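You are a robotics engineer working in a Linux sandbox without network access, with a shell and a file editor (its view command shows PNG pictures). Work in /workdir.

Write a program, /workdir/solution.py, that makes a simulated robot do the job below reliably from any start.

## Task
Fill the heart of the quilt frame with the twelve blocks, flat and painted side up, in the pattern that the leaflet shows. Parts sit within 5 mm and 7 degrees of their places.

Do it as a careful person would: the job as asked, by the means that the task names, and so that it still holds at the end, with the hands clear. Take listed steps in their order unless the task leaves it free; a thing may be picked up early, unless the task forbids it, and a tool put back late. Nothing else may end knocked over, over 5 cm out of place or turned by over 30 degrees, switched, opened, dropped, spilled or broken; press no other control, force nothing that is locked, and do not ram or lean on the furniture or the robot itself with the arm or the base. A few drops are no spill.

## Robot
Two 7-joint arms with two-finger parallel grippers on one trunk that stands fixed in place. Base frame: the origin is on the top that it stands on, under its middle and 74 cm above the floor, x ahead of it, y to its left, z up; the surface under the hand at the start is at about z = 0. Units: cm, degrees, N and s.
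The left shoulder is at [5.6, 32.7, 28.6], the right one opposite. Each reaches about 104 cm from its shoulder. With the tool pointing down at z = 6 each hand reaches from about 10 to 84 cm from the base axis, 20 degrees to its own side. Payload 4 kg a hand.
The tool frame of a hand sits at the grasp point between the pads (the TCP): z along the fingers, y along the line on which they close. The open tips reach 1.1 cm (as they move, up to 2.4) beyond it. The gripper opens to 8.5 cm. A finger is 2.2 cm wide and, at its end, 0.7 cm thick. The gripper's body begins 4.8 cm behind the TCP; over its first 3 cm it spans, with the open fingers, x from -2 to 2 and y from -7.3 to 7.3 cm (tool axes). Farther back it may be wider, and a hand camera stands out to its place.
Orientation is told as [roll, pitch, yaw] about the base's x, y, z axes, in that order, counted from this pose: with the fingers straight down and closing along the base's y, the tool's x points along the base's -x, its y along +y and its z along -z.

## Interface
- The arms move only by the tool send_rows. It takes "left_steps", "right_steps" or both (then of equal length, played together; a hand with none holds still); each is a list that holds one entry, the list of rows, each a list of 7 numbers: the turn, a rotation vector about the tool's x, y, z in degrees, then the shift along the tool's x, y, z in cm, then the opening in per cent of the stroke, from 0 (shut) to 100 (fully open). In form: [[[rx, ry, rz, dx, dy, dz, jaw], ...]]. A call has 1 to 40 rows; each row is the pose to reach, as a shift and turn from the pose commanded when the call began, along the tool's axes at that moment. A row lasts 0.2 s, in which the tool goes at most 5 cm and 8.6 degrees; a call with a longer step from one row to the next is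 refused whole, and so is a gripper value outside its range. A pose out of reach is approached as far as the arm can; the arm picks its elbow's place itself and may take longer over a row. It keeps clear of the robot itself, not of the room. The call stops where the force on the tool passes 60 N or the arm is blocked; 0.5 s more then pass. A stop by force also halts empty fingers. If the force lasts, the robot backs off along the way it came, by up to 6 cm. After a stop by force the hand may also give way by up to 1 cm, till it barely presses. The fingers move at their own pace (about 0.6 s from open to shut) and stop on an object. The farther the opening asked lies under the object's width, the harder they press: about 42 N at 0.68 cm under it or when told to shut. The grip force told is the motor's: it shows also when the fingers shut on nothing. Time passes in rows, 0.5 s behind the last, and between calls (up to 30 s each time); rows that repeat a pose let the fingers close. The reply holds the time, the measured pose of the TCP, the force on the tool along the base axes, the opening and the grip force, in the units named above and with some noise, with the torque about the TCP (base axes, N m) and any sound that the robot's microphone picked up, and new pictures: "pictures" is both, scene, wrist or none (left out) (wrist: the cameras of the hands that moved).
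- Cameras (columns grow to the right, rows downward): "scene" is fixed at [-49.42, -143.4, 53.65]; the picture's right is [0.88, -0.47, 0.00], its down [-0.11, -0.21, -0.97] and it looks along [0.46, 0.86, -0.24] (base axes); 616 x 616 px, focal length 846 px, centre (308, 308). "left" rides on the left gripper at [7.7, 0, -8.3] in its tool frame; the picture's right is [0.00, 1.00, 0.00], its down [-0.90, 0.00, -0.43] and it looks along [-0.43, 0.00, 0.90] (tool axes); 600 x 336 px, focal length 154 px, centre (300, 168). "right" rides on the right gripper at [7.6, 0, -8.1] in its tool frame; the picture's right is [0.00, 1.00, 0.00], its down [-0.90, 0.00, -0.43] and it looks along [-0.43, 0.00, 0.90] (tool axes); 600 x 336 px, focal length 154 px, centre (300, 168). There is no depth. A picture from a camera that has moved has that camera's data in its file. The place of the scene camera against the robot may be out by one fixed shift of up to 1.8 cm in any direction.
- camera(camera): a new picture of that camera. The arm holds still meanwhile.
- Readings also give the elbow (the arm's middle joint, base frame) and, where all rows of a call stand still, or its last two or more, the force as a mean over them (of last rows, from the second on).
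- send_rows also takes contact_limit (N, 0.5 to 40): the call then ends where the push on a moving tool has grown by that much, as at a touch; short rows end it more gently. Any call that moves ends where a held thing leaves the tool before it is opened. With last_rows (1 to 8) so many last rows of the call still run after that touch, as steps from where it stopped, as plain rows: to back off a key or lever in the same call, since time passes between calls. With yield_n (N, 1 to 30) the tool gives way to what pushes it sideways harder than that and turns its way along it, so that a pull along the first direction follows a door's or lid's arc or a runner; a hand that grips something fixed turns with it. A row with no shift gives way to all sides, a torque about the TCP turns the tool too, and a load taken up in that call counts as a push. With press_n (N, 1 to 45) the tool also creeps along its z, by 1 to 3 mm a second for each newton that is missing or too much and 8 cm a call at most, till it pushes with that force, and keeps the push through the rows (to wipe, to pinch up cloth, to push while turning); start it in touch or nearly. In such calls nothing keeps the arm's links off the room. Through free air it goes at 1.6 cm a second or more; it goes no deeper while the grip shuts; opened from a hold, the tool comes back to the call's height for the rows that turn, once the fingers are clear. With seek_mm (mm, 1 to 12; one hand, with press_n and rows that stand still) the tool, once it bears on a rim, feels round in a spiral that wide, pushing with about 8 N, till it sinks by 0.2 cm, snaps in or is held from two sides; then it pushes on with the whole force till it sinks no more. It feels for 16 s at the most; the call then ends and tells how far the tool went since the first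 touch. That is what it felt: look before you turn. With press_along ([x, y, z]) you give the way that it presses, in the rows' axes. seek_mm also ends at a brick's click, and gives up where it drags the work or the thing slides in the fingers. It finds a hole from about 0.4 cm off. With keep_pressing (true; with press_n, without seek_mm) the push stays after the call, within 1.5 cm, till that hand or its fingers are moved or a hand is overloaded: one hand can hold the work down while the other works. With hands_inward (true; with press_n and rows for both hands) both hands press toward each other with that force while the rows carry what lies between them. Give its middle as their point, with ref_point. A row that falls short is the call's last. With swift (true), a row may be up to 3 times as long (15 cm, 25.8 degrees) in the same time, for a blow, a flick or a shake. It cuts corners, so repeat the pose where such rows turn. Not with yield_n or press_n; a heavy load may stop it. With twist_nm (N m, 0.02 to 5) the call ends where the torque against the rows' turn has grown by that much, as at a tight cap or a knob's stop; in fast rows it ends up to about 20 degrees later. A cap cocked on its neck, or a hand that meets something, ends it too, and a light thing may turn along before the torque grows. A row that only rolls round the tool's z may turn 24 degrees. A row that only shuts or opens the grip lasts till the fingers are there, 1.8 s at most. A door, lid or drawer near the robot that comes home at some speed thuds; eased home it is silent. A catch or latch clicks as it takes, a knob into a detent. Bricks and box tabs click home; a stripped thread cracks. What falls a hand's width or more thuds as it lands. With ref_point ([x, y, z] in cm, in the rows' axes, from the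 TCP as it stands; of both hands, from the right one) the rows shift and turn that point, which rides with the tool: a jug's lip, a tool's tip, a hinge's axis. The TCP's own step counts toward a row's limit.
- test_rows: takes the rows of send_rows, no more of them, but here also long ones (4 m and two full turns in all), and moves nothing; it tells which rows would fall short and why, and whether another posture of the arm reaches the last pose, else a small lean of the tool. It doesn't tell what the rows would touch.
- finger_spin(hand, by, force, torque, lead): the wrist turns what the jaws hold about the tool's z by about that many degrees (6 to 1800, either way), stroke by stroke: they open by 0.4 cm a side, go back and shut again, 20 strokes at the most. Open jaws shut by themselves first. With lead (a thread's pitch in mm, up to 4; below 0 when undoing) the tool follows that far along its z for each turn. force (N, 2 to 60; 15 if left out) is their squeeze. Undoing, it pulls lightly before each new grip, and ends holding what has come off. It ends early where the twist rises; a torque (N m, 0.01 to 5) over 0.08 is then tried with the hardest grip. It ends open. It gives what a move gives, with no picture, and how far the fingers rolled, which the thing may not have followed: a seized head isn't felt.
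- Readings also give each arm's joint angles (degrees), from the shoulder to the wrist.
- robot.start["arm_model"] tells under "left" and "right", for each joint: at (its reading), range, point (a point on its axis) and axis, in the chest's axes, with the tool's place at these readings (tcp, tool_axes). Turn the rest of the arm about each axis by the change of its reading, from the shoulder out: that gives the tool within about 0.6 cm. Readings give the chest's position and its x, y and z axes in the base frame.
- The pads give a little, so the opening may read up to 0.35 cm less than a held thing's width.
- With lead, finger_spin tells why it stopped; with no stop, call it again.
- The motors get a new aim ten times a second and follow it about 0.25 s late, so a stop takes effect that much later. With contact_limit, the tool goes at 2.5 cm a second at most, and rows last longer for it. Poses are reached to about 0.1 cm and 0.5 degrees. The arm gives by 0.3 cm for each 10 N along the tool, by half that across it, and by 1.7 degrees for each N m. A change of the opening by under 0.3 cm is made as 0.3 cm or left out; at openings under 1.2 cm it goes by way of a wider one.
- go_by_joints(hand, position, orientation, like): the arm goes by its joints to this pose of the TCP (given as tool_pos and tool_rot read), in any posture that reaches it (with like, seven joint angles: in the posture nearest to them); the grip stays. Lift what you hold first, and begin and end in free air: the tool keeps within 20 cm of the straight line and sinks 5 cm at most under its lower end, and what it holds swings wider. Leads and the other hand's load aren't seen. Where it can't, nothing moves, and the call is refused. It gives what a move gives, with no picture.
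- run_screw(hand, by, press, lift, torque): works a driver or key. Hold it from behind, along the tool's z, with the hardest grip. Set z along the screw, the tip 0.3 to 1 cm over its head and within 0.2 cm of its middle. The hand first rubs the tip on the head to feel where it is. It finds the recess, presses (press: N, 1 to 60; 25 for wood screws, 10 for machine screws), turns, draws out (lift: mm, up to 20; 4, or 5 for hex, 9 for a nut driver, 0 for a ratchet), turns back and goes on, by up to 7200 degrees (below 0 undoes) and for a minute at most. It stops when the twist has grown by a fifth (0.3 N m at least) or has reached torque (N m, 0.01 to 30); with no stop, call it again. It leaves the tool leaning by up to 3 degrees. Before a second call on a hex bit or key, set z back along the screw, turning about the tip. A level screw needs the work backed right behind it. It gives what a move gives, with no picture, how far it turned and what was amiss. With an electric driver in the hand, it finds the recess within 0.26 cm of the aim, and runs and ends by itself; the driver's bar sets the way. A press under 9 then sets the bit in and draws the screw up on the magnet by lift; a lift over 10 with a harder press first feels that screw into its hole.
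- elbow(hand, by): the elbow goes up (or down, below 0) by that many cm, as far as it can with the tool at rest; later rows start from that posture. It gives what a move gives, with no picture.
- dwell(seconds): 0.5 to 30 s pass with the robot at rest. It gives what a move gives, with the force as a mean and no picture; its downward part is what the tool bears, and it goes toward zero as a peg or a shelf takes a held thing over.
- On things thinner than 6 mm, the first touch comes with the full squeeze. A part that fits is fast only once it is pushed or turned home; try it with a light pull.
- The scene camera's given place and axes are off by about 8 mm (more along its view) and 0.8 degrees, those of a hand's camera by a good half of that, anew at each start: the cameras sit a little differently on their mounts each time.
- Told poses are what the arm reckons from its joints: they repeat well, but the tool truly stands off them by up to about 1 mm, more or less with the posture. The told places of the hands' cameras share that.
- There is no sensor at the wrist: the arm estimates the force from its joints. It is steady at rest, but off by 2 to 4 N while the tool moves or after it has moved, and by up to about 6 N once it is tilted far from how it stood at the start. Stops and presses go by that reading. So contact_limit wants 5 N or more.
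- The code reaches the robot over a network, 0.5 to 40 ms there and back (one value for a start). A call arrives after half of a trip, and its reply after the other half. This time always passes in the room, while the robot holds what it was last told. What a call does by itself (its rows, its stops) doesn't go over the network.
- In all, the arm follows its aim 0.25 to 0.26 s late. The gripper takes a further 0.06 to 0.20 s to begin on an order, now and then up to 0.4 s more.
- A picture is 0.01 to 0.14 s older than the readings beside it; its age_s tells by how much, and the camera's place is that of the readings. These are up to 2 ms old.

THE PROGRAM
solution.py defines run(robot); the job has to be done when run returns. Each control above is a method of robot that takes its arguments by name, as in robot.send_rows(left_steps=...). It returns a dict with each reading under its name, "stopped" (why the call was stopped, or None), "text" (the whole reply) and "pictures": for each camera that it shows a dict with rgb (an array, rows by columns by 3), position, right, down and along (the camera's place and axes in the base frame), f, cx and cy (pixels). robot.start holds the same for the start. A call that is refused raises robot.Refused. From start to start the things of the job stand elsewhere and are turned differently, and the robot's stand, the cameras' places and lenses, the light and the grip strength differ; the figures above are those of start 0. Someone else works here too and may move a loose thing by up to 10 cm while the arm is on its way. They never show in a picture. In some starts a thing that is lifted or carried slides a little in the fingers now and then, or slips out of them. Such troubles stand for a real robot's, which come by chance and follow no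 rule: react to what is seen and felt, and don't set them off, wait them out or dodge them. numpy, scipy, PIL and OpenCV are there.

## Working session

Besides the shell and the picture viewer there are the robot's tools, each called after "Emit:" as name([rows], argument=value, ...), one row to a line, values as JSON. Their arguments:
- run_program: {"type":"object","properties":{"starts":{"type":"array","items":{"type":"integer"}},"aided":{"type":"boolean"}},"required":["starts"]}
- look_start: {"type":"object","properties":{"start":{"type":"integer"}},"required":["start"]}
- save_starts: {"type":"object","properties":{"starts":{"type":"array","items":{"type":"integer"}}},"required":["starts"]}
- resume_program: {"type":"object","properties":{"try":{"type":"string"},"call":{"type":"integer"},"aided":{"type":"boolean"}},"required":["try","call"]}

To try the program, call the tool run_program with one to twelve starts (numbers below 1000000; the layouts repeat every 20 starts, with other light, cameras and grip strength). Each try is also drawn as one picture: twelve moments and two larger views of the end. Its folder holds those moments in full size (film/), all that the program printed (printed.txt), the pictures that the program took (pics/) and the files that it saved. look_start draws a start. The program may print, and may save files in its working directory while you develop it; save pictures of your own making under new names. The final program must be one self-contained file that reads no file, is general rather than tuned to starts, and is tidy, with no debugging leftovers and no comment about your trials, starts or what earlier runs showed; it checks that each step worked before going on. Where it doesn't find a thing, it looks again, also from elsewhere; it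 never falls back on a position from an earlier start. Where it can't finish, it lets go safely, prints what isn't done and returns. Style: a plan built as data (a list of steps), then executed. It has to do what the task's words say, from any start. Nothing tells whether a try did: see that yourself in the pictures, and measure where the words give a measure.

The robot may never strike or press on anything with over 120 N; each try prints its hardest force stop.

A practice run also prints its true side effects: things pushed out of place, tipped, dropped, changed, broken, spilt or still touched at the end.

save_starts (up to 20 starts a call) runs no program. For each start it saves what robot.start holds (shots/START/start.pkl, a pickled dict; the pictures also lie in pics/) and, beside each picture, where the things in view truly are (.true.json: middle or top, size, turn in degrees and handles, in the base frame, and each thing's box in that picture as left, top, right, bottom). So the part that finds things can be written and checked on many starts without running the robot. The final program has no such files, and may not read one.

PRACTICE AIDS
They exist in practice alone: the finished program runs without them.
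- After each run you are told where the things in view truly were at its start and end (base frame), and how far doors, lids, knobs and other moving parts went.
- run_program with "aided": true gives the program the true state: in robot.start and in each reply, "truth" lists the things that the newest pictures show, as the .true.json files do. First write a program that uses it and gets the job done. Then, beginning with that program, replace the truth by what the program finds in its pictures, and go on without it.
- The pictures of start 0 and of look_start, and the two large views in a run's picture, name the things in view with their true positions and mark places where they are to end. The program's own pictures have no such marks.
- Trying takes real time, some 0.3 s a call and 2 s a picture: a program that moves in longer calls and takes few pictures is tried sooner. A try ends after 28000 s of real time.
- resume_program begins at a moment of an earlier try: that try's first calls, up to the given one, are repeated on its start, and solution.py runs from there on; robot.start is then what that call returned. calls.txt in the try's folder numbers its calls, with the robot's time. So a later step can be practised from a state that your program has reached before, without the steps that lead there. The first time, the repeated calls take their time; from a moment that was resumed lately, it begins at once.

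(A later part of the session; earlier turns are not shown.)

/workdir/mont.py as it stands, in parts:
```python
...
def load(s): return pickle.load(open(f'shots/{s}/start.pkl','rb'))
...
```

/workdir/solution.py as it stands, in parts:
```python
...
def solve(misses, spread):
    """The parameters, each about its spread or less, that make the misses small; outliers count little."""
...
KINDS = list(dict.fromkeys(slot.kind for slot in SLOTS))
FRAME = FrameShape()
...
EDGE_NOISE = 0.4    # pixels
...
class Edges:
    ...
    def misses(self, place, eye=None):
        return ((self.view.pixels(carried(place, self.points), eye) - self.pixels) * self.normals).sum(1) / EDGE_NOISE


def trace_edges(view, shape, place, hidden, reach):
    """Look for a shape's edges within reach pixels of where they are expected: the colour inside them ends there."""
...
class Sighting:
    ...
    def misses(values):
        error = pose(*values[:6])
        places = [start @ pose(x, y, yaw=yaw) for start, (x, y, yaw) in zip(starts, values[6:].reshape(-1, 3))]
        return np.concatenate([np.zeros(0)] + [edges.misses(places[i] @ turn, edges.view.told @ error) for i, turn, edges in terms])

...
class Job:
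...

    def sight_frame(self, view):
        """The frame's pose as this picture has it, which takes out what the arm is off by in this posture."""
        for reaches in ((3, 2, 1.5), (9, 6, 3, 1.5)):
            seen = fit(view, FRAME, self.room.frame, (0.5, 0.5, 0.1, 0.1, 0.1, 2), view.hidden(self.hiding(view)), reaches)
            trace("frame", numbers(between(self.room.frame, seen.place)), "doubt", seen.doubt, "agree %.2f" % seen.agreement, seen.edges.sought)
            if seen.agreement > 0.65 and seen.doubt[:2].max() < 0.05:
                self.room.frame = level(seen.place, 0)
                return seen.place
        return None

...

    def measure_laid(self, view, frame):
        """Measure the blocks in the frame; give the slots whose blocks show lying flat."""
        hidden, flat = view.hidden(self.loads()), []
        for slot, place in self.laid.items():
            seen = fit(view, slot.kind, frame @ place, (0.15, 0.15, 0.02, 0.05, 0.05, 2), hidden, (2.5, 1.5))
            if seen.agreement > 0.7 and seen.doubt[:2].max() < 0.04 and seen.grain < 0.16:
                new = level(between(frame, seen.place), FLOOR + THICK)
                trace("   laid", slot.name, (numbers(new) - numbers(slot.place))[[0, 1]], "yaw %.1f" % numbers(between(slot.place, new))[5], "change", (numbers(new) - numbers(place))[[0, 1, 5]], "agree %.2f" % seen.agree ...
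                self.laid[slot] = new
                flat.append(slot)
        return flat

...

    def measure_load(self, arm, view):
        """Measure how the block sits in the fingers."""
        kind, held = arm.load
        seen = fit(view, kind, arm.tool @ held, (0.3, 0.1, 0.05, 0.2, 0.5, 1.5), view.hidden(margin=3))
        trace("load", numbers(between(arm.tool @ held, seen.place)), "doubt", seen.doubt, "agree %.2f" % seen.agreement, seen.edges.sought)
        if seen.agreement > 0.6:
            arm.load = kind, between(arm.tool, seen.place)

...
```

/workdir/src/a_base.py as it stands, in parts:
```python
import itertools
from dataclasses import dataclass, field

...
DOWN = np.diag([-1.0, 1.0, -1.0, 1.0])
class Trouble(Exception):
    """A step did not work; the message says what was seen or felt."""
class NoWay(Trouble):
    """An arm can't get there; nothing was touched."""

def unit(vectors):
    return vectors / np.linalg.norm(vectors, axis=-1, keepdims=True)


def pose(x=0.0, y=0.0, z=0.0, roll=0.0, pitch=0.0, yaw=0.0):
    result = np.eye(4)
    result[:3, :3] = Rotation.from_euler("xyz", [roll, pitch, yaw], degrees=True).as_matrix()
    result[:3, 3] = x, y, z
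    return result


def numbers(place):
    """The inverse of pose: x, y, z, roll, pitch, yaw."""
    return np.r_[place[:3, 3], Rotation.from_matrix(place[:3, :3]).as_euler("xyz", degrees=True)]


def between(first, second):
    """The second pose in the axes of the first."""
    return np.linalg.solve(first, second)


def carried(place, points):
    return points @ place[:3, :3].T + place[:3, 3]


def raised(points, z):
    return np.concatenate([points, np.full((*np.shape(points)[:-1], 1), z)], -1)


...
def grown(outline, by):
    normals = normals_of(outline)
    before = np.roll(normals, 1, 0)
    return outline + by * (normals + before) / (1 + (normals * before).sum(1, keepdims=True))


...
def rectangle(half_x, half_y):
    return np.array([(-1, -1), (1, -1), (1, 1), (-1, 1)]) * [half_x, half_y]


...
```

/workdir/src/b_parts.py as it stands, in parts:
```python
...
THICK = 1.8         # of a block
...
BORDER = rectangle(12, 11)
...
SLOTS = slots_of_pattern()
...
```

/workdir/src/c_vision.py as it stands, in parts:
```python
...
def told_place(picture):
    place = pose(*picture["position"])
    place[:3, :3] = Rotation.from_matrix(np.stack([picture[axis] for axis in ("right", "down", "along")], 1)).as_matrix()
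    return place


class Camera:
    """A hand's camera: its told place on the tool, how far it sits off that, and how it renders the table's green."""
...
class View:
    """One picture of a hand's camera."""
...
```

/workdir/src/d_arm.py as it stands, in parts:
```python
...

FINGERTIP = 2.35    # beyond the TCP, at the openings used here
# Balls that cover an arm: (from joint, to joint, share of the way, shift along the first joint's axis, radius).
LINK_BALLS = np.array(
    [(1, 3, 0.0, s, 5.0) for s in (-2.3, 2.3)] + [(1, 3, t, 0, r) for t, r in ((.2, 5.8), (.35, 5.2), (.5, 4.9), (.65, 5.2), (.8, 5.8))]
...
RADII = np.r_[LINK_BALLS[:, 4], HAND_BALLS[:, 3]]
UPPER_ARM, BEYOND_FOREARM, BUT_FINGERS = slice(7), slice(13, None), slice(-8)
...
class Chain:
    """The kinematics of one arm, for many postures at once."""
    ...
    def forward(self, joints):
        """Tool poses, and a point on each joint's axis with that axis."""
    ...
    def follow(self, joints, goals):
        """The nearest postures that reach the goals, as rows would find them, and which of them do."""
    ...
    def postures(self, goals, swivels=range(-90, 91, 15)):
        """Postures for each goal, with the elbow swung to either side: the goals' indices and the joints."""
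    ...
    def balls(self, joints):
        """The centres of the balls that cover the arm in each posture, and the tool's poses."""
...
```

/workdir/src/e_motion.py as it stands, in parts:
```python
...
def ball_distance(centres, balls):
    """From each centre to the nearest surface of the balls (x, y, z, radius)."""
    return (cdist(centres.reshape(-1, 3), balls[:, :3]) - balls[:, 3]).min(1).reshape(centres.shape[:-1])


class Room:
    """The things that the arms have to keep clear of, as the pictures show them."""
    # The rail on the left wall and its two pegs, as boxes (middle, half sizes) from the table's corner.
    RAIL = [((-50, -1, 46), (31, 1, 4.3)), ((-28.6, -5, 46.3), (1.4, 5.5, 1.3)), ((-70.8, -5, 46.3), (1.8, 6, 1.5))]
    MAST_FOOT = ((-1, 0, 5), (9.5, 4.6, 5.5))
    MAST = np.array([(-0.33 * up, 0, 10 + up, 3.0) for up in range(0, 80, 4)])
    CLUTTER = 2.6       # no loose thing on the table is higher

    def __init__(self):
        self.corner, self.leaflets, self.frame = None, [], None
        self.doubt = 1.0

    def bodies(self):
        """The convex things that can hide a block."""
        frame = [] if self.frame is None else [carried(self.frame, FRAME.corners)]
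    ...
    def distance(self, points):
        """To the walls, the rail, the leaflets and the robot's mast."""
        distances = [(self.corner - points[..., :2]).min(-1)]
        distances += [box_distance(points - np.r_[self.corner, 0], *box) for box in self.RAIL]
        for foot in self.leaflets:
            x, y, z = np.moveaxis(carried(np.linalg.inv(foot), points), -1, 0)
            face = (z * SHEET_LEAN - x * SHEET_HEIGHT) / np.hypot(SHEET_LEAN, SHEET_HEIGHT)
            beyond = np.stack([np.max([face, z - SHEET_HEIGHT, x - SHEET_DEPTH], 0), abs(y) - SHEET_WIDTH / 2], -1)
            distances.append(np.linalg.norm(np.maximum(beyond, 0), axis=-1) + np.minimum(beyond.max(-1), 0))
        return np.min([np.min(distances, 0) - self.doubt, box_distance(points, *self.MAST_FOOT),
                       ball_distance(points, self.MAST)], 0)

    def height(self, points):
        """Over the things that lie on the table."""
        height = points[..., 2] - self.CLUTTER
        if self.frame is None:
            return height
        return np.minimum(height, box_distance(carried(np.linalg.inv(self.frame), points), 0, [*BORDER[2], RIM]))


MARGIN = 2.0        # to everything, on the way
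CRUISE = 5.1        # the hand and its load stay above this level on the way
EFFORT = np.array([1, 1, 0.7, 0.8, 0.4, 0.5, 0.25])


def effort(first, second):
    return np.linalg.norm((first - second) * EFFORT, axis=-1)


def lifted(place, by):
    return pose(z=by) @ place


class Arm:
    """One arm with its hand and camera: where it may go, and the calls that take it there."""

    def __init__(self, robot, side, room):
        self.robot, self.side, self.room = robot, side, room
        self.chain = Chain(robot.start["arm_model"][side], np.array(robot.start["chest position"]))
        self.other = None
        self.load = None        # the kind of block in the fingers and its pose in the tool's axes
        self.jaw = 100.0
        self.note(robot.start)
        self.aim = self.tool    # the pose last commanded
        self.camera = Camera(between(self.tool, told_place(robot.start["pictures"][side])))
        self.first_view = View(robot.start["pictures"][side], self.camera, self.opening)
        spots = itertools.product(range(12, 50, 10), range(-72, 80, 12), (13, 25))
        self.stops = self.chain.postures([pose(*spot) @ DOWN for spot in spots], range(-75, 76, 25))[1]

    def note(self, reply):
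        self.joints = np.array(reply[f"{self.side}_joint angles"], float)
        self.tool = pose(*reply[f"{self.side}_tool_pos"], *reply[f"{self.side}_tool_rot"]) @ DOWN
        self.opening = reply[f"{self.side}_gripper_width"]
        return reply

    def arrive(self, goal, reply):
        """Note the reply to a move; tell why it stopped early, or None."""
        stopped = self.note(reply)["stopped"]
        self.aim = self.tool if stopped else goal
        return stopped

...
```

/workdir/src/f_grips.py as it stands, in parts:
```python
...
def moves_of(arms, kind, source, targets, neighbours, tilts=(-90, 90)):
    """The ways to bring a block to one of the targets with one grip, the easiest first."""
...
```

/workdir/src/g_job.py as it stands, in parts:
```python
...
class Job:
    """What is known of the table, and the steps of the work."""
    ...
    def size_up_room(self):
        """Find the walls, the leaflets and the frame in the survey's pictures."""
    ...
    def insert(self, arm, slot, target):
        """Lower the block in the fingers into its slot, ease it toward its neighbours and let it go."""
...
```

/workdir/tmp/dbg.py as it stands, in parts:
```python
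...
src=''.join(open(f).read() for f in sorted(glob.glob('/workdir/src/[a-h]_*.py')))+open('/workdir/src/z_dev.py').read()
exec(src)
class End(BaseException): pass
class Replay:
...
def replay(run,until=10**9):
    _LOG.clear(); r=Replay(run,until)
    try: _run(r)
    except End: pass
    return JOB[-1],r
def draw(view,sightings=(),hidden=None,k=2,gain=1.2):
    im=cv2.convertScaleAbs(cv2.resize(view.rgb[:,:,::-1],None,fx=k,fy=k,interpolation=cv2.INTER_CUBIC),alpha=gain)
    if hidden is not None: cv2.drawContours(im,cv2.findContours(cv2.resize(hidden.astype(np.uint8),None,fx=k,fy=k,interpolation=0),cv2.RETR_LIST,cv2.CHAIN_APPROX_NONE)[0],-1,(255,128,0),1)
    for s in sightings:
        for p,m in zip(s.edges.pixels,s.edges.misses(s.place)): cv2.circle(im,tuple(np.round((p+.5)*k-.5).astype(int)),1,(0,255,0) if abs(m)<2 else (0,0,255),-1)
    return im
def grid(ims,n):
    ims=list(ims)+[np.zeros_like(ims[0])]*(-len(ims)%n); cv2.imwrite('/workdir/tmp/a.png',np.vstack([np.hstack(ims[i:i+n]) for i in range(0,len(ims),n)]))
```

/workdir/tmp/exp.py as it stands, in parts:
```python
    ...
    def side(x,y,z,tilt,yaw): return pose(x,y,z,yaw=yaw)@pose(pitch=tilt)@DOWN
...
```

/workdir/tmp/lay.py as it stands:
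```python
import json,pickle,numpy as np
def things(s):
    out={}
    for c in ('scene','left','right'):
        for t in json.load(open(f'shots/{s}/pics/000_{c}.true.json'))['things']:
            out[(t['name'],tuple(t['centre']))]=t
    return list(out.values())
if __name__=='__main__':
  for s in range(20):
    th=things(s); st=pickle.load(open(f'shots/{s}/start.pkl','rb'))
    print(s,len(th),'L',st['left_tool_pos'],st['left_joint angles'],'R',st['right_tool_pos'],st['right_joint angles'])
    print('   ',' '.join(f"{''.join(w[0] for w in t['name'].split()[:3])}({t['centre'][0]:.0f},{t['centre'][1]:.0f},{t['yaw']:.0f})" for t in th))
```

```bash
cd /workdir && cp -r src tmp/src_v1 && cat tmp/t3.py | head -40 && python3 - <<'E'
s=open('/workdir/src/e_motion.py').read()
head=s[:s.index("MARGIN = 2.0")]
head=head.replace("""    CLUTTER = 2.6 ""","""    BEHIND = -18        # nothing is known of the room behind this x
    CLUTTER = 2.6 """)
head=head.replace("""distances = [(self.corner - points[..., :2]).min(-1)]""","""distances = [(self.corner - points[..., :2]).min(-1), points[..., 0] - self.BEHIND]""")
body='''MARGIN = 2.0        # to everything, on the way
CRUISE = 5.1        # the hand and its load stay above this level on the way
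EFFORT = np.array([1, 1, 0.7, 0.8, 0.4, 0.5, 0.25])


def effort(first, second):
    return np.linalg.norm((first - second) * EFFORT, axis=-1)


def swung(joints):
    """How far the elbow is swung to the side."""
    return np.minimum(abs(joints[:, 2]), 180 - abs(joints[:, 2])) * abs(np.sin(np.radians(joints[:, 1])))


def lifted(place, by):
    return pose(z=by) @ place


class Arm:
    """One arm with its hand and camera: where it may go, and the calls that take it there.

    One arm works at a time; the other waits in its home posture.
    """

    def __init__(self, robot, side, room):
        self.robot, self.side, self.room = robot, side, room
        self.chain = Chain(robot.start["arm_model"][side], np.array(robot.start["chest position"]))
        self.other = None
        self.load = None        # the kind of block in the fingers and its pose in the tool's axes
        self.jaw = 100.0
        self.note(robot.start)
        self.aim = self.tool    # the pose last commanded
        self.home = self.joints
        self.camera = Camera(between(self.tool, told_place(robot.start["pictures"][side])))
        self.first_view = View(robot.start["pictures"][side], self.camera, self.opening)
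        self.stops = self.postures_over(range(12, 60, 10), range(-72, 80, 12), (13, 25))

    # -------- planning

    def postures_over(self, *grid):
        return self.chain.postures([pose(*spot) @ DOWN for spot in itertools.product(*grid)], range(-75, 76, 25))[1]

    def body(self, joints):
        """Balls (x, y, z, radius) that cover the arm and its column in that posture."""
        return np.r_[self.chain.column, np.c_[self.chain.balls(joints)[0][0], RADII]]

    def clearance(self, joints, others, load=None):
        """For each posture: the least gap to the room and the other balls, and the lowest level of fingers and load."""
        centres, tools = self.chain.balls(joints)
        gaps = np.minimum(self.room.distance(centres), ball_distance(centres, others) - 1) - RADII
        gaps[:, BUT_FINGERS] = np.minimum(gaps, self.room.height(centres) - RADII)[:, BUT_FINGERS]
        hand = centres[:, BEYOND_FOREARM]
        to_upper_arm = (np.linalg.norm(hand[:, :, None] - centres[:, None, UPPER_ARM], axis=-1) - RADII[UPPER_ARM]).min(2)
        own = np.minimum(ball_distance(hand, self.chain.column), to_upper_arm) - RADII[BEYOND_FOREARM]
        ends = raised(rectangle(1.1, 3.2), FINGERTIP)
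        if load:
            ends = np.r_[ends, carried(load[1], load[0].corners)]
        ends = ends @ tools[:, :3, :3].transpose(0, 2, 1) + tools[:, None, :3, 3]
        beside = np.minimum(self.room.distance(ends), ball_distance(ends, np.r_[others, self.chain.column]))
        return np.c_[gaps, own, beside].min(1), ends[..., 2].min(1)

    def choose_home(self):
        """Choose the posture that is least in the other arm's way."""
        others = self.other.body(self.other.joints)
        y = self.chain.shoulder[1]
        homes = self.postures_over(range(4, 50, 9), y + np.sign(y) * np.arange(-12, 40, 10), (28, 42, 56))
        homes[:, 6] = self.joints[6]
        gap = self.clearance(homes, others)[0]
        homes, gap = homes[gap > MARGIN], gap[gap > MARGIN]
        working = self.other.stops[(swung(self.other.stops) < 20) & (self.other.chain.forward(self.other.stops)[0][:, 2, 3] < 15)]
        needed = self.other.chain.balls(working)[0][:, ::2]
        crowding = [np.clip(8 - (ball_distance(needed, self.body(home)) - RADII[::2]).min(1), 0, 8).mean() for home in homes]
        costs = 300 * np.array(crowding) + 0.4 * effort(homes, self.joints) + 0.5 * swung(homes) + 8 * np.maximum(5 - gap, 0)
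        costs += np.maximum(25 - self.chain.slack(homes), 0)
        self.home = next((home for home in homes[np.argsort(costs)[:12]] if self.route(self.joints, home, others)), self.joints)

    def options(self, goals, *onward):
        """The postures at the goals from which rows get on to the onward poses: each one's goal, joints and cost."""
        others = self.other.body(self.other.home)
        which, joints = self.chain.postures(goals)
        gap, slack, later = self.clearance(joints, others)[0], self.chain.slack(joints), joints
        for poses in onward:
            later, reached = self.chain.follow(later, np.reshape(poses, (-1, 4, 4))[which])
            gap = np.where(reached, np.minimum(gap, self.clearance(later, others)[0]), -1)
            slack = np.minimum(slack, self.chain.slack(later))
        cost = 14 * np.maximum(3.5 - gap, 0) ** 2 + 0.4 * np.maximum(18 - slack, 0) ** 2 + 0.3 * swung(joints)
        good = (gap > 0.6) & (slack > 5)
        return which[good], joints[good], cost[good]

    def route(self, start, goal, others, load=None):
        """Postures between which the joints can go straight from the start to the goal, or None."""
        end_gaps, end_levels = self.clearance(np.array([start, goal]), others, load)

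        def passable(firsts, lasts):
            firsts, lasts = np.broadcast_arrays(np.atleast_2d(firsts), lasts)
            counts = (effort(firsts, lasts) / 2).astype(int) + 2
            joints = np.concatenate([np.linspace(a, b, n) for a, b, n in zip(firsts, lasts, counts)])
            gap, level = self.clearance(joints, others, load)
            wanted = np.minimum(MARGIN, (end_gaps + 0.03 * effort(joints[:, None], np.array([start, goal]))).min(1))
            fine = (gap > wanted - 0.2) & (level > min(CRUISE, end_levels.min() - 0.1))
            return np.logical_and.reduceat(fine, np.cumsum(counts) - counts)

        def first_passable(ways):
            ways = ways[np.argsort(effort(ways[:, 1:], ways[:, :-1]).sum(1))[:200]]
            for some in np.split(ways, range(20, len(ways), 20)):
                for leg in range(ways.shape[1] - 1):
                    some = some[passable(some[:, leg], some[:, leg + 1])] if len(some) else some
                if len(some):
                    return list(some[0, 1:])
            return None

        def free_stops(near, count):
            tool = self.chain.forward(near)[0][0]
            shifts = [pose(*shift) @ tool for shift in itertools.product((-6, 0, 6), (-6, 0, 6), (0, 3, 9))]
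            beside, reached = self.chain.follow(np.tile(near, (len(shifts), 1)), np.array(shifts))
            stops = np.r_[beside[reached], np.c_[self.stops[:, :6], np.full(len(self.stops), near[6])]]
            stops = stops[np.argsort(effort(stops, near))[:3 * count]]
            return stops[(self.clearance(stops, others, load)[0] > MARGIN) & (self.chain.slack(stops) > 3)][:count]

        def length(way):
            return effort(np.array([start, *way[:-1]]), way).sum()

        if passable(start, goal)[0]:
            return [goal]
        outs, middles, ins = (free_stops(near, 80) for near in (start, (start + goal) / 2, goal))
        ways = [first_passable(np.array([(start, stop, goal) for stop in np.r_[outs, middles, ins]]).reshape(-1, 3, 7))]
        if len(outs) and len(ins) and not (ways[0] and length(ways[0]) < 1.3 * effort(start, goal) + 20):
            pairs = itertools.product(outs[passable(start, outs)], ins[passable(goal, ins)])
            ways.append(first_passable(np.array([(start, *pair, goal) for pair in pairs]).reshape(-1, 4, 7)))
        return min((way for way in ways if way), key=length, default=None)

    # -------- moving

    def note(self, reply):
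        self.joints = np.array(reply[f"{self.side}_joint angles"], float)
        self.tool = pose(*reply[f"{self.side}_tool_pos"], *reply[f"{self.side}_tool_rot"]) @ DOWN
        self.opening = reply[f"{self.side}_gripper_width"]

    def look(self):
        view = View(self.robot.camera(camera=self.side)["pictures"][self.side], self.camera, self.opening)
        self.tool = view.tool
        return view

    def order(self, goal, control, arguments):
        """Call a control that takes the tool to the goal; tell why it stopped early, or None."""
        for _ in range(2):
            try:
                reply = control(**arguments())
            except self.robot.Refused as refusal:
                raise NoWay(f"the {self.side} arm refuses a move: {refusal}") from None
            self.note(reply)
            stopped = reply["stopped"]
            self.aim = self.tool if stopped else goal
            if self.load and abs(self.opening - self.load[0].width) > 0.4 and self.jaw * JAW < self.load[0].width:
                raise Slipped(self)
            if not (stopped and "left the tool" in stopped):
                break
        return stopped

    def go_home(self):
        if effort(self.joints, self.home) > 12:
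            self.go(self.home)

    def travel(self, goal):
        """Go to a posture through free air, once the other arm is out of the way."""
        self.other.go_home()
        self.go(goal)

    def go(self, goal):
        way = self.route(self.joints, goal, self.other.body(self.other.joints), self.load)
        if not way:
            raise NoWay(f"the {self.side} arm finds no free way")
        for joints in way:
            aim = self.chain.forward(joints)[0][0]
            place = numbers(aim @ DOWN).tolist()
            arguments = dict(hand=self.side, position=place[:3], orientation=place[3:], like=joints.tolist())
            if stopped := self.order(aim, self.robot.go_by_joints, lambda: arguments):
                raise Trouble(stopped)

    def steer(self, *goals, step=2.0, rest=0, **limits):
        """Take the tool along straight lines through the goals; tell why it stopped early, or None."""
        def arguments():
            rows = [np.zeros(6)]
            for goal in goals:
                move = between(self.aim, goal)
                row = np.r_[Rotation.from_matrix(move[:3, :3]).as_rotvec(degrees=True), move[:3, 3]]
                count = int(max(np.linalg.norm((row - rows[-1])[:3]) / 5, np.linalg.norm((row - rows[-1])[3:]) / step)) + 1
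                rows += list(np.linspace(rows[-1], row, count + 1)[1:])
            return {f"{self.side}_steps": [[[*row.tolist(), self.jaw] for row in rows[1:] + rows[-1:] * rest]], **limits}

        return self.order(goals[-1], self.robot.send_rows, arguments)

    def set_opening(self, opening):
        """Open or shut the fingers where the hand stands."""
        jaw = float(np.clip(opening / JAW, 0, 100))
        if jaw != self.jaw:
            self.jaw = jaw
            self.steer(self.aim, rest=3)
'''
open('/workdir/src/e_motion.py','w').write(head+body)
s=open('/workdir/src/d_arm.py').read()
s=s.replace("FINGERTIP = 2.35    # beyond the TCP, at the openings used here\n","FINGERTIP = 2.35    # beyond the TCP, at the openings used here\nJAW = 0.0852        # the opening for each per cent of the stroke\n")
open('/workdir/src/d_arm.py','w').write(s)
s=open('/workdir/src/a_base.py').read()
s=s.replace("import dataclass, field","import dataclass")
s=s.replace('''def unit(vectors):''','''class Slipped(Trouble):
    """A block has left an arm's fingers."""

    def __init__(self, arm):
        self.arm, self.kind = arm, arm.load[0]
        super().__init__(f"the {self.kind.name} block has left the fingers")
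        arm.load = None


def unit(vectors):''')
open('/workdir/src/a_base.py','w').write(s)
E
cat > tmp/home.py <<'E'
exec(open('/workdir/tmp/dbg.py').read())
import time
class R: pass
for s in map(int,sys.argv[1:]):
    r=R(); r.start=pickle.load(open(f'/workdir/shots/{s}/start.pkl','rb'))
    job=Job(r); job.size_up_room(); t=time.time()
    for a in job.arms[::-1]:
        a.choose_home(); c,tl=a.chain.balls(a.home)
        w=a.route(a.joints,a.home,a.other.body(a.other.joints))
        print(s,job.room.corner,a.side,a.home.round(),'tool',tl[0,:3,3].round(),'elbow',c[0,7].round(),'gap %.1f'%a.clearance(a.home,a.other.body(a.other.joints))[0][0],len(w),'%.1fs'%(time.time()-t))
E
python3 tmp/home.py 0 2 5 7 8 10 13 14 15
```

```text
for f in 'a_base b_parts c_vision d_arm e_motion f_grips'.split(): exec(open(f'src/{f}.py').read())
import pickle,sys,time; sys.path.insert(0,'tmp')
from lay import things
np.set_printoptions(precision=2,suppress=True,linewidth=170)
class R: pass
laid=[]
for i,sl in enumerate(SLOTS):
    e,r,g=fitting_places(sl,laid,[o.kind.lying(o.place) for o in SLOTS[i+1:]]); laid.append(sl.kind.lying(r))
    print(sl.name,'entry',(numbers(e)-numbers(sl.place))[[0,1,5]],'rest',(numbers(r)-numbers(sl.place))[[0,1,5]],'gap %.2f'%g)
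for s in range(20):
    rb=R(); rb.start=st=pickle.load(open(f'shots/{s}/start.pkl','rb')); t0=time.time()
    room=Room(); A=[Arm(rb,k,room) for k in('left','right')]; A[0].other,A[1].other=A[1],A[0]
    V=[a.view(st) for a in A]; room.corner=np.round(find_corner(V)/5)*5; room.leaflets=find_leaflets(V,room.corner); room.doubt=0
    th=things(s); fr=[t for t in th if t['name']=='quilt frame'][0]; room.frame=pose(*fr['centre'][:2],yaw=fr['yaw'])
    for t in th:
        if t['name']=='leaflet': room.leaflets=[l for l in room.leaflets if abs(l[1,3]-t['centre'][1])>20]+[pose(*t['centre'][:2],yaw=t['yaw']+90)@pose(-9.65)]
    out=[]
    for t in th:
        if 'block' not in t['name']: continue
        sl=[x for x in SLOTS if t['name'].startswith(x.kind.name)]; sl=sl[0]; k=sl.kind
        P=pose(*t['centre'][:2],THICK,yaw=t['yaw'])@pose(-(k.outline[:,0].max()+k.outline[:,0].min())/2)
        M=moves_of(A,k,P,[room.frame@sl.place@u for u in k.turns],[grown(carried(room.frame,raised(BORDER,0))[:,:2],.3)],(-20,30))
        if M: out.append(f"{M[0].arm.side[0]}{M[0].grip.tilt}/{M[0].cost:.0f}")
        else:
            M=moves_of(A,k,P,[P],[]); out.append(f"[{k.name[:8]} {t['centre'][:2]} "+(f"{M[0].arm.side[0]}{M[0].grip.tilt}]" if M else 'NONE]'))
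    print(s,'start gaps',[a.clearance(a.joints)[0].round(1).item() for a in A],' '.join(out),'%.0fs'%(time.time()-t0))
0 [74.6 49.8] right [-28.  12.   0.  98.  -0.  70. 140.] tool [ 40. -51.  28.] elbow [ 13. -40.  70.] gap 16.7 1 0.2s
0 [74.6 49.8] left [ -69.  -40.  -14.  106.  -10.  113. -124.] tool [13. 31. 42.] elbow [-2.  6. 60.] gap 4.1 1 0.3s
2 [66.2 49.8] right [ 16. -18.  44.  96.  13.  97. 131.] tool [ 22. -51.  42.] elbow [ -7. -39.  68.] gap 5.1 1 0.2s
2 [66.2 49.8] left [ -69.  -40.  -14.  106.  -10.  113. -134.] tool [13. 31. 42.] elbow [-2.  6. 60.] gap 4.4 1 0.3s
5 [70.2 73.8] right [ 16. -18.  44.  96.  13.  98. 133.] tool [ 22. -51.  42.] elbow [ -7. -39.  68.] gap 5.1 1 0.2s
5 [70.2 73.8] left [  16.  -18.   44.   96.   13.   97. -144.] tool [22. 51. 42.] elbow [-5. 35. 69.] gap 5.0 1 0.4s
7 [74.6 89.4] right [ 16. -18.  44.  96.  13.  97. 133.] tool [ 22. -51.  42.] elbow [ -7. -39.  68.] gap 5.1 1 0.2s
7 [74.6 89.4] left [ -28.   12.    0.   98.   -0.   70. -105.] tool [40. 51. 28.] elbow [15. 36. 70.] gap 16.7 1 0.4s
8 [75.4 60.2] right [ 16. -18.  44.  96.  13.  98. 129.] tool [ 22. -51.  42.] elbow [ -7. -39.  68.] gap 5.0 1 0.2s
8 [75.4 60.2] left [ -13.    8.    0.  103.   -0.   69. -146.] tool [40. 41. 28.] elbow [12. 33. 70.] gap 5.1 1 0.3s
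10 [64.6 55. ] right [ 16. -18.  44.  96.  13.  98. 132.] tool [ 22. -51.  42.] elbow [ -7. -39.  68.] gap 5.1 1 0.2s
10 [64.6 55. ] left [ -73.  -21.  -25.  100.   -9.  100. -126.] tool [22. 41. 42.] elbow [ 3. 17. 67.] gap 4.3 1 0.3s
13 [74.2 50.2] right [ 17. -18.  44.  96.  13.  98. 135.] tool [ 22. -51.  42.] elbow [ -7. -39.  68.] gap 5.1 1 0.2s
13 [74.2 50.2] left [ -81.  -21.  -34.  124.  -12.   74. -168.] tool [22. 41. 28.] elbow [ 5. 16. 67.] gap 2.1 1 0.3s
14 [75.4 79.4] right [ 16. -18.  44.  96.  13.  98. 133.] tool [ 22. -51.  42.] elbow [ -7. -39.  68.] gap 5.1 1 0.2s
14 [75.4 79.4] left [ -28.   12.    0.   98.   -0.   70. -134.] tool [40. 51. 28.] elbow [15. 36. 70.] gap 13.3 1 0.4s
15 [74.2 59.8] right [ 16. -18.  44.  96.  13.  98. 132.] tool [ 22. -51.  42.] elbow [ -7. -39.  68.] gap 5.1 1 0.2s
15 [74.2 59.8] left [ -13.    8.    0.  103.   -0.   69. -145.] tool [40. 41. 28.] elbow [12. 33. 70.] gap 4.2 1 0.3s
```

```bash
cd /workdir && cat > tmp/t3.py <<'E'
exec(open('/workdir/tmp/dbg.py').read())
import time; sys.path.insert(0,'/workdir/tmp')
from lay import things
class R: pass
def setup(s):
    rb=R(); rb.start=pickle.load(open(f'/workdir/shots/{s}/start.pkl','rb'))
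    job=Job(rb); job.size_up_room(); room=job.room
    for a in job.arms: a.choose_home()
    room.corner=np.round(room.corner/5)*5-0.2; room.doubt=0.2
    th=things(s); fr=[t for t in th if t['name']=='quilt frame'][0]; room.frame=pose(*fr['centre'][:2],yaw=fr['yaw'])
    for t in th:
        if t['name']=='leaflet': room.leaflets=[l for l in room.leaflets if abs(l[1,3]-t['centre'][1])>20]+[pose(*t['centre'][:2],yaw=t['yaw']+90)@pose(-9.65)]
    return job,th
if __name__=='__main__':
  for s in map(int,sys.argv[1:]) if sys.argv[1:] else range(20):
    t0=time.time(); job,th=setup(s); room=job.room; A=job.arms
    out=[]
    for t in th:
        if 'block' not in t['name']: continue
        sl=[x for x in SLOTS if t['name'].startswith(x.kind.name)]; sl=sl[0]; k=sl.kind
        P=pose(*t['centre'][:2],THICK,yaw=t['yaw'])@pose(-(k.outline[:,0].max()+k.outline[:,0].min())/2)
        M=moves_of(A,k,P,[room.frame@sl.place@u for u in k.turns],[grown(carried(room.frame,raised(BORDER,0))[:,:2],.3)],(-20,30))
        if M:
            if M[0].cost>150: out.append(f"{k.name[:8]}({t['centre'][0]:.0f},{t['centre'][1]:.0f}){M[0].arm.side[0]}{M[0].grip.tilt}/{M[0].cost:.0f}")
        else:
            M=moves_of(A,k,P,[P],[]); out.append(f"[{k.name[:8]}({t['centre'][0]:.0f},{t['centre'][1]:.0f}) "+(f"{M[0].arm.side[0]}{M[0].grip.tilt}]" if M else 'NONE]'))
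    print(s,A[0].chain.forward(A[0].home)[0][0,:3,3].round(),' '.join(out),'%.0fs'%(time.time()-t0),flush=True)
E
python3 tmp/t3.py
```

```text
0 [13. 31. 42.] [pink sli(33,45) NONE] white sq(18,-34)l-20/165 white sq(20,36)r20/200 3s
1 [13. 31. 42.] teal wid(18,-37)r30/271 red squa(9,24)r-20/194 4s
2 [13. 31. 42.] teal wid(46,42)l-10/169 [teal wid(16,-37) r42] [pink sli(56,34) NONE] red squa(17,35)r-10/215 4s
3 [13. 31. 42.] white sq(17,43)l30/341 4s
4 [13. 31. 42.] red shor(47,44)l-20/172 4s
5 [22. 51. 42.] [pink lon(32,49) l-10] red shor(5,65)l0/177 red squa(18,55)l20/166 4s
6 [13. 31. 42.] pink sli(26,43)r-20/198 5s
7 [40. 51. 28.] teal wid(60,79)l20/215 teal wid(41,13)l20/213 red shor(31,3)l30/299 red shor(45,41)l30/279 pink sli(25,25)l30/264 pink sli(17,74)l30/311 4s
8 [40. 41. 28.] [pink sli(18,33) l42] 4s
9 [31. 41. 28.] teal wid(30,40)l20/188 red shor(18,31)l30/306 5s
10 [22. 41. 42.] [pink lon(2,50) NONE] teal wid(36,47)l-10/184 [red shor(2,23) NONE] white sq(7,-22)l-20/166 red squa(46,-20)r-10/154 3s
11 [13. 31. 42.] red shor(28,40)r20/168 white sq(17,40)r30/226 4s
12 [13. 31. 42.] [red shor(56,47) NONE] white sq(18,-31)l-10/162 4s
13 [22. 41. 28.] pink lon(55,-19)r10/198 [teal wid(17,42) NONE] pink sli(32,42)l0/150 5s
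14 [40. 51. 28.] pink sli(46,72)l-20/152 5s
15 [40. 41. 28.] red shor(15,35)r-20/185 red squa(29,54)l-10/224 5s
16 [13. 31. 42.] teal wid(17,-27)l-10/150 4s
17 [22. 51. 42.] pink lon(35,59)l-10/227 white sq(16,42)r-20/198 4s
18 [13. 31. 42.] red shor(37,43)l-10/209 5s
19 [31. 41. 42.] pink lon(34,48)l20/247 teal wid(12,-3)r20/182 red shor(7,-21)l-20/206 [red shor(3,24) NONE] 4s
```

```bash
cd /workdir && python3 - <<'E'
s=open('/workdir/src/e_motion.py').read()
a=s.index("        y = self.chain.shoulder[1]\n"); b=s.index("        gap = self.clearance(homes, others)[0]")
s=s[:a]+'''        grid = itertools.product(range(-160, 161, 20), range(-45, 46, 15), range(-120, 121, 20), (60, 80, 100), [0], (70, 90))
        homes = np.array([(*joints, self.joints[6]) for joints in grid])
        tools = self.chain.forward(homes)[0]
        homes = homes[(tools[:, 2, 2] < -0.6) & (tools[:, 2, 3] > 25) & (tools[:, 0, 3] > 10) & (effort(homes, self.joints) < 130)]
'''+s[b:]
s=s.replace("""        self.stops = self.postures_over(range(12, 60, 10), range(-72, 80, 12), (13, 25))
""","""        spots = itertools.product(range(12, 60, 10), range(-72, 80, 12), (13, 25))
        self.stops = self.chain.postures([pose(*spot) @ DOWN for spot in spots], range(-75, 76, 25))[1]
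""")
s=s.replace('''    def postures_over(self, *grid):
        return self.chain.postures([pose(*spot) @ DOWN for spot in itertools.product(*grid)], range(-75, 76, 25))[1]

''','')
s=s.replace("costs = 300 * np.array(crowding) + 0.4 * effort(homes, self.joints) + 0.5 * swung(homes)","costs = 500 * np.array(crowding) + 0.3 * effort(homes, self.joints) + 0.5 * swung(homes)")
open('/workdir/src/e_motion.py','w').write(s)
E
python3 tmp/home.py 0 2 5 7 8 10 13 14 15; python3 tmp/t3.py
```

```text
0 [74.6 49.8] right [  0.   0. -40.  60.   0.  70. 140.] tool [44. -0. 66.] elbow [  7. -35.  71.] gap 9.1 1 0.5s
0 [74.6 49.8] left [-120.  -15. -100.   60.    0.   90. -124.] tool [49. 39. 56.] elbow [11. 20. 68.] gap 3.9 2 0.7s
2 [66.2 49.8] right [ 20.   0.   0.  60.   0.  70. 131.] tool [ 54. -15.  67.] elbow [  7. -36.  71.] gap 8.2 1 0.5s
2 [66.2 49.8] left [   0.    0.  -20.   60.    0.   90. -134.] tool [46. 18. 60.] elbow [ 5. 31. 71.] gap 4.1 1 0.6s
5 [70.2 73.8] right [ 20.   0.   0.  60.   0.  90. 133.] tool [ 46. -18.  60.] elbow [  7. -36.  71.] gap 17.4 1 0.5s
5 [70.2 73.8] left [  20.    0.   60.  100.    0.   90. -144.] tool [27. 50. 35.] elbow [ 8. 32. 71.] gap 11.5 1 0.8s
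7 [74.6 89.4] right [ 20.   0.   0.  60.   0.  90. 133.] tool [ 46. -18.  60.] elbow [  7. -36.  71.] gap 17.4 1 0.5s
7 [74.6 89.4] left [   0.    0.   40.  100.    0.   90. -105.] tool [26. 50. 35.] elbow [ 8. 32. 71.] gap 14.4 1 0.9s
8 [75.4 60.2] right [ 20.   0.   0.  60.   0.  70. 129.] tool [ 54. -15.  66.] elbow [  7. -36.  71.] gap 17.4 1 0.5s
8 [75.4 60.2] left [   0.    0.   20.   60.    0.   90. -146.] tool [47. 48. 60.] elbow [ 7. 31. 71.] gap 5.8 2 0.8s
10 [64.6 55. ] right [ 20.   0.   0.  60.   0.  90. 132.] tool [ 46. -18.  60.] elbow [  7. -36.  71.] gap 14.3 1 0.4s
10 [64.6 55. ] left [   0.  -15.    0.   80.    0.   70. -126.] tool [46. 33. 61.] elbow [-5. 31. 69.] gap 5.7 2 0.7s
13 [74.2 50.2] right [ 20.   0.   0.  60.   0.  70. 135.] tool [ 54. -15.  66.] elbow [  7. -36.  71.] gap 16.4 1 0.5s
13 [74.2 50.2] left [ -80.  -15.  -60.   60.    0.   90. -168.] tool [44. 38. 64.] elbow [ 4. 20. 69.] gap 4.0 2 0.7s
14 [75.4 79.4] right [ 20.   0.   0.  60.   0.  70. 133.] tool [ 54. -15.  66.] elbow [  7. -36.  71.] gap 17.4 1 0.5s
14 [75.4 79.4] left [   0.    0.   20.   80.    0.   70. -134.] tool [50. 49. 49.] elbow [ 7. 31. 71.] gap 14.8 1 0.8s
15 [74.2 59.8] right [ 20.   0.   0.  60.   0.  70. 132.] tool [ 54. -15.  66.] elbow [  7. -36.  71.] gap 16.3 1 0.5s
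15 [74.2 59.8] left [  20.    0.   40.   60.    0.   90. -145.] tool [47. 47. 60.] elbow [ 7. 31. 71.] gap 5.5 2 0.8s
0 [49. 39. 56.] [pink sli(33,45) NONE] white sq(18,-34)l-20/165 3s
1 [60. 23. 58.] teal wid(18,-37)r30/271 red squa(9,24)r-20/194 3s
2 [46. 18. 60.] teal wid(46,42)l-10/169 [teal wid(16,-37) r42] [pink sli(56,34) NONE] red squa(17,35)r-10/208 3s
3 [60. 23. 58.] white sq(17,43)l30/341 3s
4 [49. 39. 56.] red shor(47,44)l-20/172 3s
5 [27. 50. 35.] [pink lon(32,49) l-10] red shor(5,65)l0/177 red squa(18,55)l20/166 3s
6 [46. 18. 60.] pink sli(26,43)r-20/157 3s
7 [26. 50. 35.] teal wid(60,79)l20/215 teal wid(41,13)l20/213 red shor(31,3)l30/299 red shor(45,41)l30/279 pink sli(25,25)l30/264 pink sli(17,74)l30/311 3s
8 [47. 48. 60.] [pink sli(18,33) l42] 4s
9 [44. 38. 64.]  5s
10 [46. 33. 61.] [pink lon(2,50) NONE] teal wid(36,47)l-10/184 [red shor(2,23) NONE] white sq(7,-22)l-20/166 red squa(46,-20)r-10/154 4s
11 [44. 38. 64.] red shor(28,40)r20/168 white sq(17,40)r30/226 4s
12 [60. 23. 58.] [red shor(56,47) NONE] white sq(18,-31)l-10/162 4s
13 [44. 38. 64.] pink lon(55,-19)r10/198 [teal wid(17,42) NONE] pink sli(32,42)l0/150 6s
14 [50. 49. 49.] pink sli(46,72)l-20/152 5s
15 [47. 47. 60.] red shor(15,35)r-20/185 red squa(29,54)l-10/224 5s
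16 [60. 23. 58.] teal wid(17,-27)l-10/150 4s
17 [54. 50. 66.] pink lon(35,59)l-10/227 white sq(16,42)r20/162 5s
18 [49. 39. 56.] red shor(37,43)l-10/209 5s
19 [48. 31. 60.] pink lon(34,48)l20/247 teal wid(12,-3)r20/182 red shor(7,-21)l-20/206 [red shor(3,24) NONE] 4s
```

```bash
cd /workdir && python3 - <<'E'
s=open('/workdir/src/e_motion.py').read()
a=s.index("        grid = itertools.product(range(-160"); b=s.index("        gap = self.clearance(homes, others)[0]")
s=s[:a]+'''        y = self.chain.shoulder[1]
        homes = self.postures_over(range(4, 50, 9), y + np.sign(y) * np.arange(-12, 40, 10), (28, 42, 56))
        homes[:, 6] = self.joints[6]
'''+s[b:]
s=s.replace("""        spots = itertools.product(range(12, 60, 10), range(-72, 80, 12), (13, 25))
        self.stops = self.chain.postures([pose(*spot) @ DOWN for spot in spots], range(-75, 76, 25))[1]
""","""        self.stops = self.postures_over(range(12, 60, 10), range(-72, 80, 12), (13, 25))
""")
s=s.replace('''    def body(self, joints):''','''    def postures_over(self, *grid):
        return self.chain.postures([pose(*spot) @ DOWN for spot in itertools.product(*grid)], range(-75, 76, 25))[1]

    def body(self, joints):''')
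s=s.replace("costs = 500 * np.array(crowding) + 0.3 * effort(homes, self.joints)","costs = 300 * np.array(crowding) + 0.4 * effort(homes, self.joints)")
open('/workdir/src/e_motion.py','w').write(s)
E
cat > tmp/collect.py <<'E'
# replays a run with its own solution.py and stores the arguments of every fit() call
import pickle,sys,glob,numpy as np,cv2
d=open('/workdir/tmp/dbg.py').read()
run=(int(sys.argv[1]),int(sys.argv[2]))
exec(d.replace("exec(src)",f"exec(open('/workdir/runs/{run[0]:03d}_start{run[1]}/solution.py').read())"))
import inspect
OUT=[]; _fit=fit
def fit(view,shape,guess,spread,hidden,*a):
    s=_fit(view,shape,guess,spread,hidden,*a); who=inspect.stack()[1].function
    if who in('measure_load','measure_laid','sight_frame'):
        OUT.append(dict(who=who,call=len(_LOG)-1,kind=-1 if shape is FRAME else KINDS.index(shape),guess=guess,place=s.place,error=view.camera.error,mount=view.camera.mount,green=view.camera.green,opening=view.opening,hidden=np.packbits(hidden)))
    return s
replay(run); pickle.dump(OUT,open(f'/workdir/tmp/fits_{run[0]}_{run[1]}.pkl','wb')); print(len(OUT))
E
(python3 tmp/collect.py 9 4 &  python3 tmp/collect.py 9 3; wait)
cat > tmp/bias.py <<'E'
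exec(open('/workdir/tmp/dbg.py').read())
def samples(run,who):
    r=Replay(run)
    for f in pickle.load(open(f'/workdir/tmp/fits_{run[0]}_{run[1]}.pkl','rb')):
        if f['who']!=who: continue
        cam=Camera(f['mount']); cam.error=f['error']; cam.green=f['green']; cam.calibrated=True
        v=View(list(r.reply(f['call'])['pictures'].values())[0],cam,f['opening'])
        yield f,v,(FRAME if f['kind']<0 else KINDS[f['kind']]),np.unpackbits(f['hidden']).reshape(336,600)>0
if __name__=='__main__':
  ims=[]
  for run in((9,4),(9,3)):
    for f,v,k,h in samples(run,'measure_load'):
        e=trace_edges(v,k,f['place'],h,1.5)
        val,d=solve(lambda x:e.misses(f['guess']@pose(*x[:6]))+x[6]/EDGE_NOISE,(0.3,0.3,0.001,0.01,0.01,1.5,1))
        print(run,f['call'],k.name,val[[0,1,5,6]],d[[0,6]],'rms %.2f'%np.std(e.misses(f['guess']@pose(*val[:6]))*EDGE_NOISE+val[6]))
        ims.append(draw(v,[Sighting(k,f['place'],e,0)],h,3)[150:800,600:1200])
  grid([cv2.resize(ims[i],None,fx=.7,fy=.7,interpolation=cv2.INTER_AREA) for i in(0,2,3,6,8,12)],3)
E
python3 tmp/bias.py
```

```text
Traceback (most recent call last):
  File "/workdir/tmp/collect.py", line 13, in <module>
    replay(run); pickle.dump(OUT,open(f'/workdir/tmp/fits_{run[0]}_{run[1]}.pkl','wb')); print(len(OUT))
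    ~~~~~~^^^^^
  File "<string>", line 24, in replay
  File "<string>", line 8, in __init__
TypeError: 'function' object is not subscriptable
Traceback (most recent call last):
  File "/workdir/tmp/collect.py", line 13, in <module>
    replay(run); pickle.dump(OUT,open(f'/workdir/tmp/fits_{run[0]}_{run[1]}.pkl','wb')); print(len(OUT))
    ~~~~~~^^^^^
  File "<string>", line 24, in replay
  File "<string>", line 8, in __init__
TypeError: 'function' object is not subscriptable
Traceback (most recent call last):
  File "/workdir/tmp/bias.py", line 12, in <module>
    for f,v,k,h in samples(run,'measure_load'):
                   ~~~~~~~^^^^^^^^^^^^^^^^^^^^
  File "/workdir/tmp/bias.py", line 4, in samples
    for f in pickle.load(open(f'/workdir/tmp/fits_{run[0]}_{run[1]}.pkl','rb')):
                         ~~~~^^^^^^^^^^^^^^^^^^^^^^^^^^^^^^^^^^^^^^^^^^^^^^^^^
FileNotFoundError: [Errno 2] No such file or directory: '/workdir/tmp/fits_9_4.pkl'
```

View /workdir/tmp/a.png

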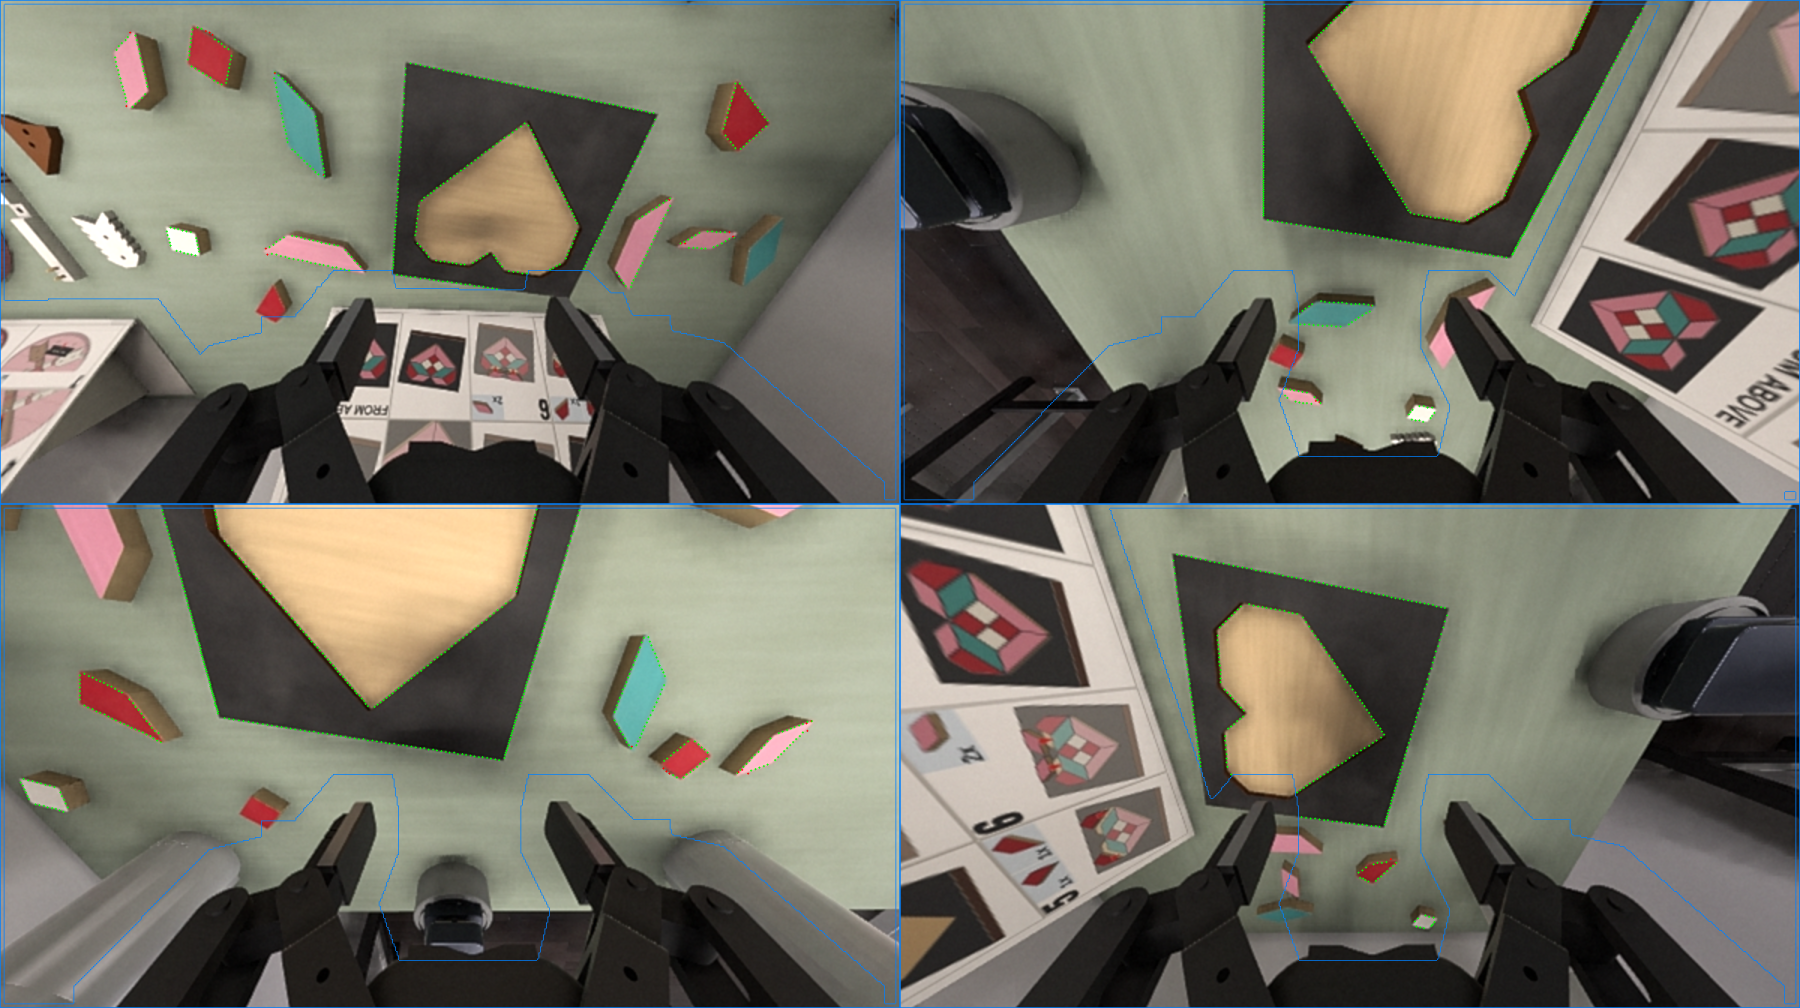

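```bash
cd /workdir && sed -i 's/^run=(int/RUN=(int/; s/{run\[0\]:03d}_start{run\[1\]}\/solution/{RUN[0]:03d}_start{RUN[1]}\/solution/; s/^replay(run); pickle.dump(OUT,open(f.\/workdir\/tmp\/fits_{run\[0\]}_{run\[1\]}/replay(RUN); pickle.dump(OUT,open(f'"'"'\/workdir\/tmp\/fits_{RUN[0]}_{RUN[1]}/' tmp/collect.py && (python3 tmp/collect.py 9 4 &  python3 tmp/collect.py 9 3; wait) 2>&1 | cut -c1-150 && python3 tmp/bias.py
```

```text
Not done: lay the right red short wedge block (the fingers shut to 2.28 cm on the red short wedge block).
Not done: lay the left red short wedge block (the left red short wedge block meets something on its way in).
Not done: lay the right pink slim slant block (the right arm refuses the way: it found no way there; nothing moved).
80
Not done: lay the left white square block (the white square block has left the fingers).
Not done: lay the right red short wedge block (the right arm refuses the way: it found no way there; nothing moved).
Not done: lay the left red short wedge block (stopped (right hand): the held thing left the tool; the commanded pose is now the measured one).
Not done: lay the right pink slim slant block (the left arm finds no free way).
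60
(9, 4) 22 pink long wedge [-0.2  -0.04 -0.11  0.41] [0.01 0.06] rms 0.31
(9, 4) 42 pink long wedge [0.08 0.01 0.44 0.36] [0.01 0.06] rms 0.20
(9, 4) 62 red square [-0.    0.02  0.4  -0.02] [0.3  0.08] rms 0.03
(9, 4) 81 white square [0.13 0.   1.04 0.32] [0.01 0.08] rms 0.11
(9, 4) 102 white square [ 0.02 -0.   -0.17 -0.2 ] [0.01 0.08] rms 0.24
(9, 4) 122 red square [ 0.02 -0.   -0.06  0.  ] [0.01 0.08] rms 0.12
(9, 4) 142 teal wide slant [-0.22 -0.06  0.33  0.28] [0.01 0.07] rms 0.25
(9, 4) 162 teal wide slant [ 0.04  0.   -0.3   0.12] [0.01 0.07] rms 0.26
(9, 4) 190 red short wedge [-0.11 -0.02 -0.02 -0.22] [0.01 0.08] rms 0.29
(9, 4) 196 red short wedge [ 0.01  0.02 -0.09 -0.11] [0.01 0.08] rms 0.38
(9, 4) 202 red short wedge [-0.   -0.01  0.06  0.05] [0.01 0.09] rms 0.38
(9, 4) 208 red short wedge [-0.01  0.   -0.21  0.08] [0.01 0.09] rms 0.32
(9, 4) 232 pink slim slant [ 0.02 -0.01  0.36  0.07] [0.04 0.19] rms 0.20
(9, 3) 26 pink long wedge [-0.12 -0.02 -0.37  0.31] [0.01 0.05] rms 0.24
(9, 3) 46 pink long wedge [ 0.25  0.05 -0.09  0.33] [0.01 0.06] rms 0.18
(9, 3) 65 red square [ 0.    0.14 -0.39 -0.39] [0.3  0.08] rms 0.04
(9, 3) 84 white square [-0.    0.1   1.03  0.2 ] [0.3  0.09] rms 0.34
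(9, 3) 131 red square [ 0.06  0.    0.41 -0.35] [0.01 0.08] rms 0.11
(9, 3) 150 teal wide slant [-0.06  0.01  0.04  0.22] [0.01 0.07] rms 0.28
(9, 3) 170 teal wide slant [ 0.11 -0.08 -0.42  0.19] [0.02 0.08] rms 0.36
(9, 3) 211 pink slim slant [ 0.02  0.01 -0.34  0.28] [0.04 0.2 ] rms 0.45
```

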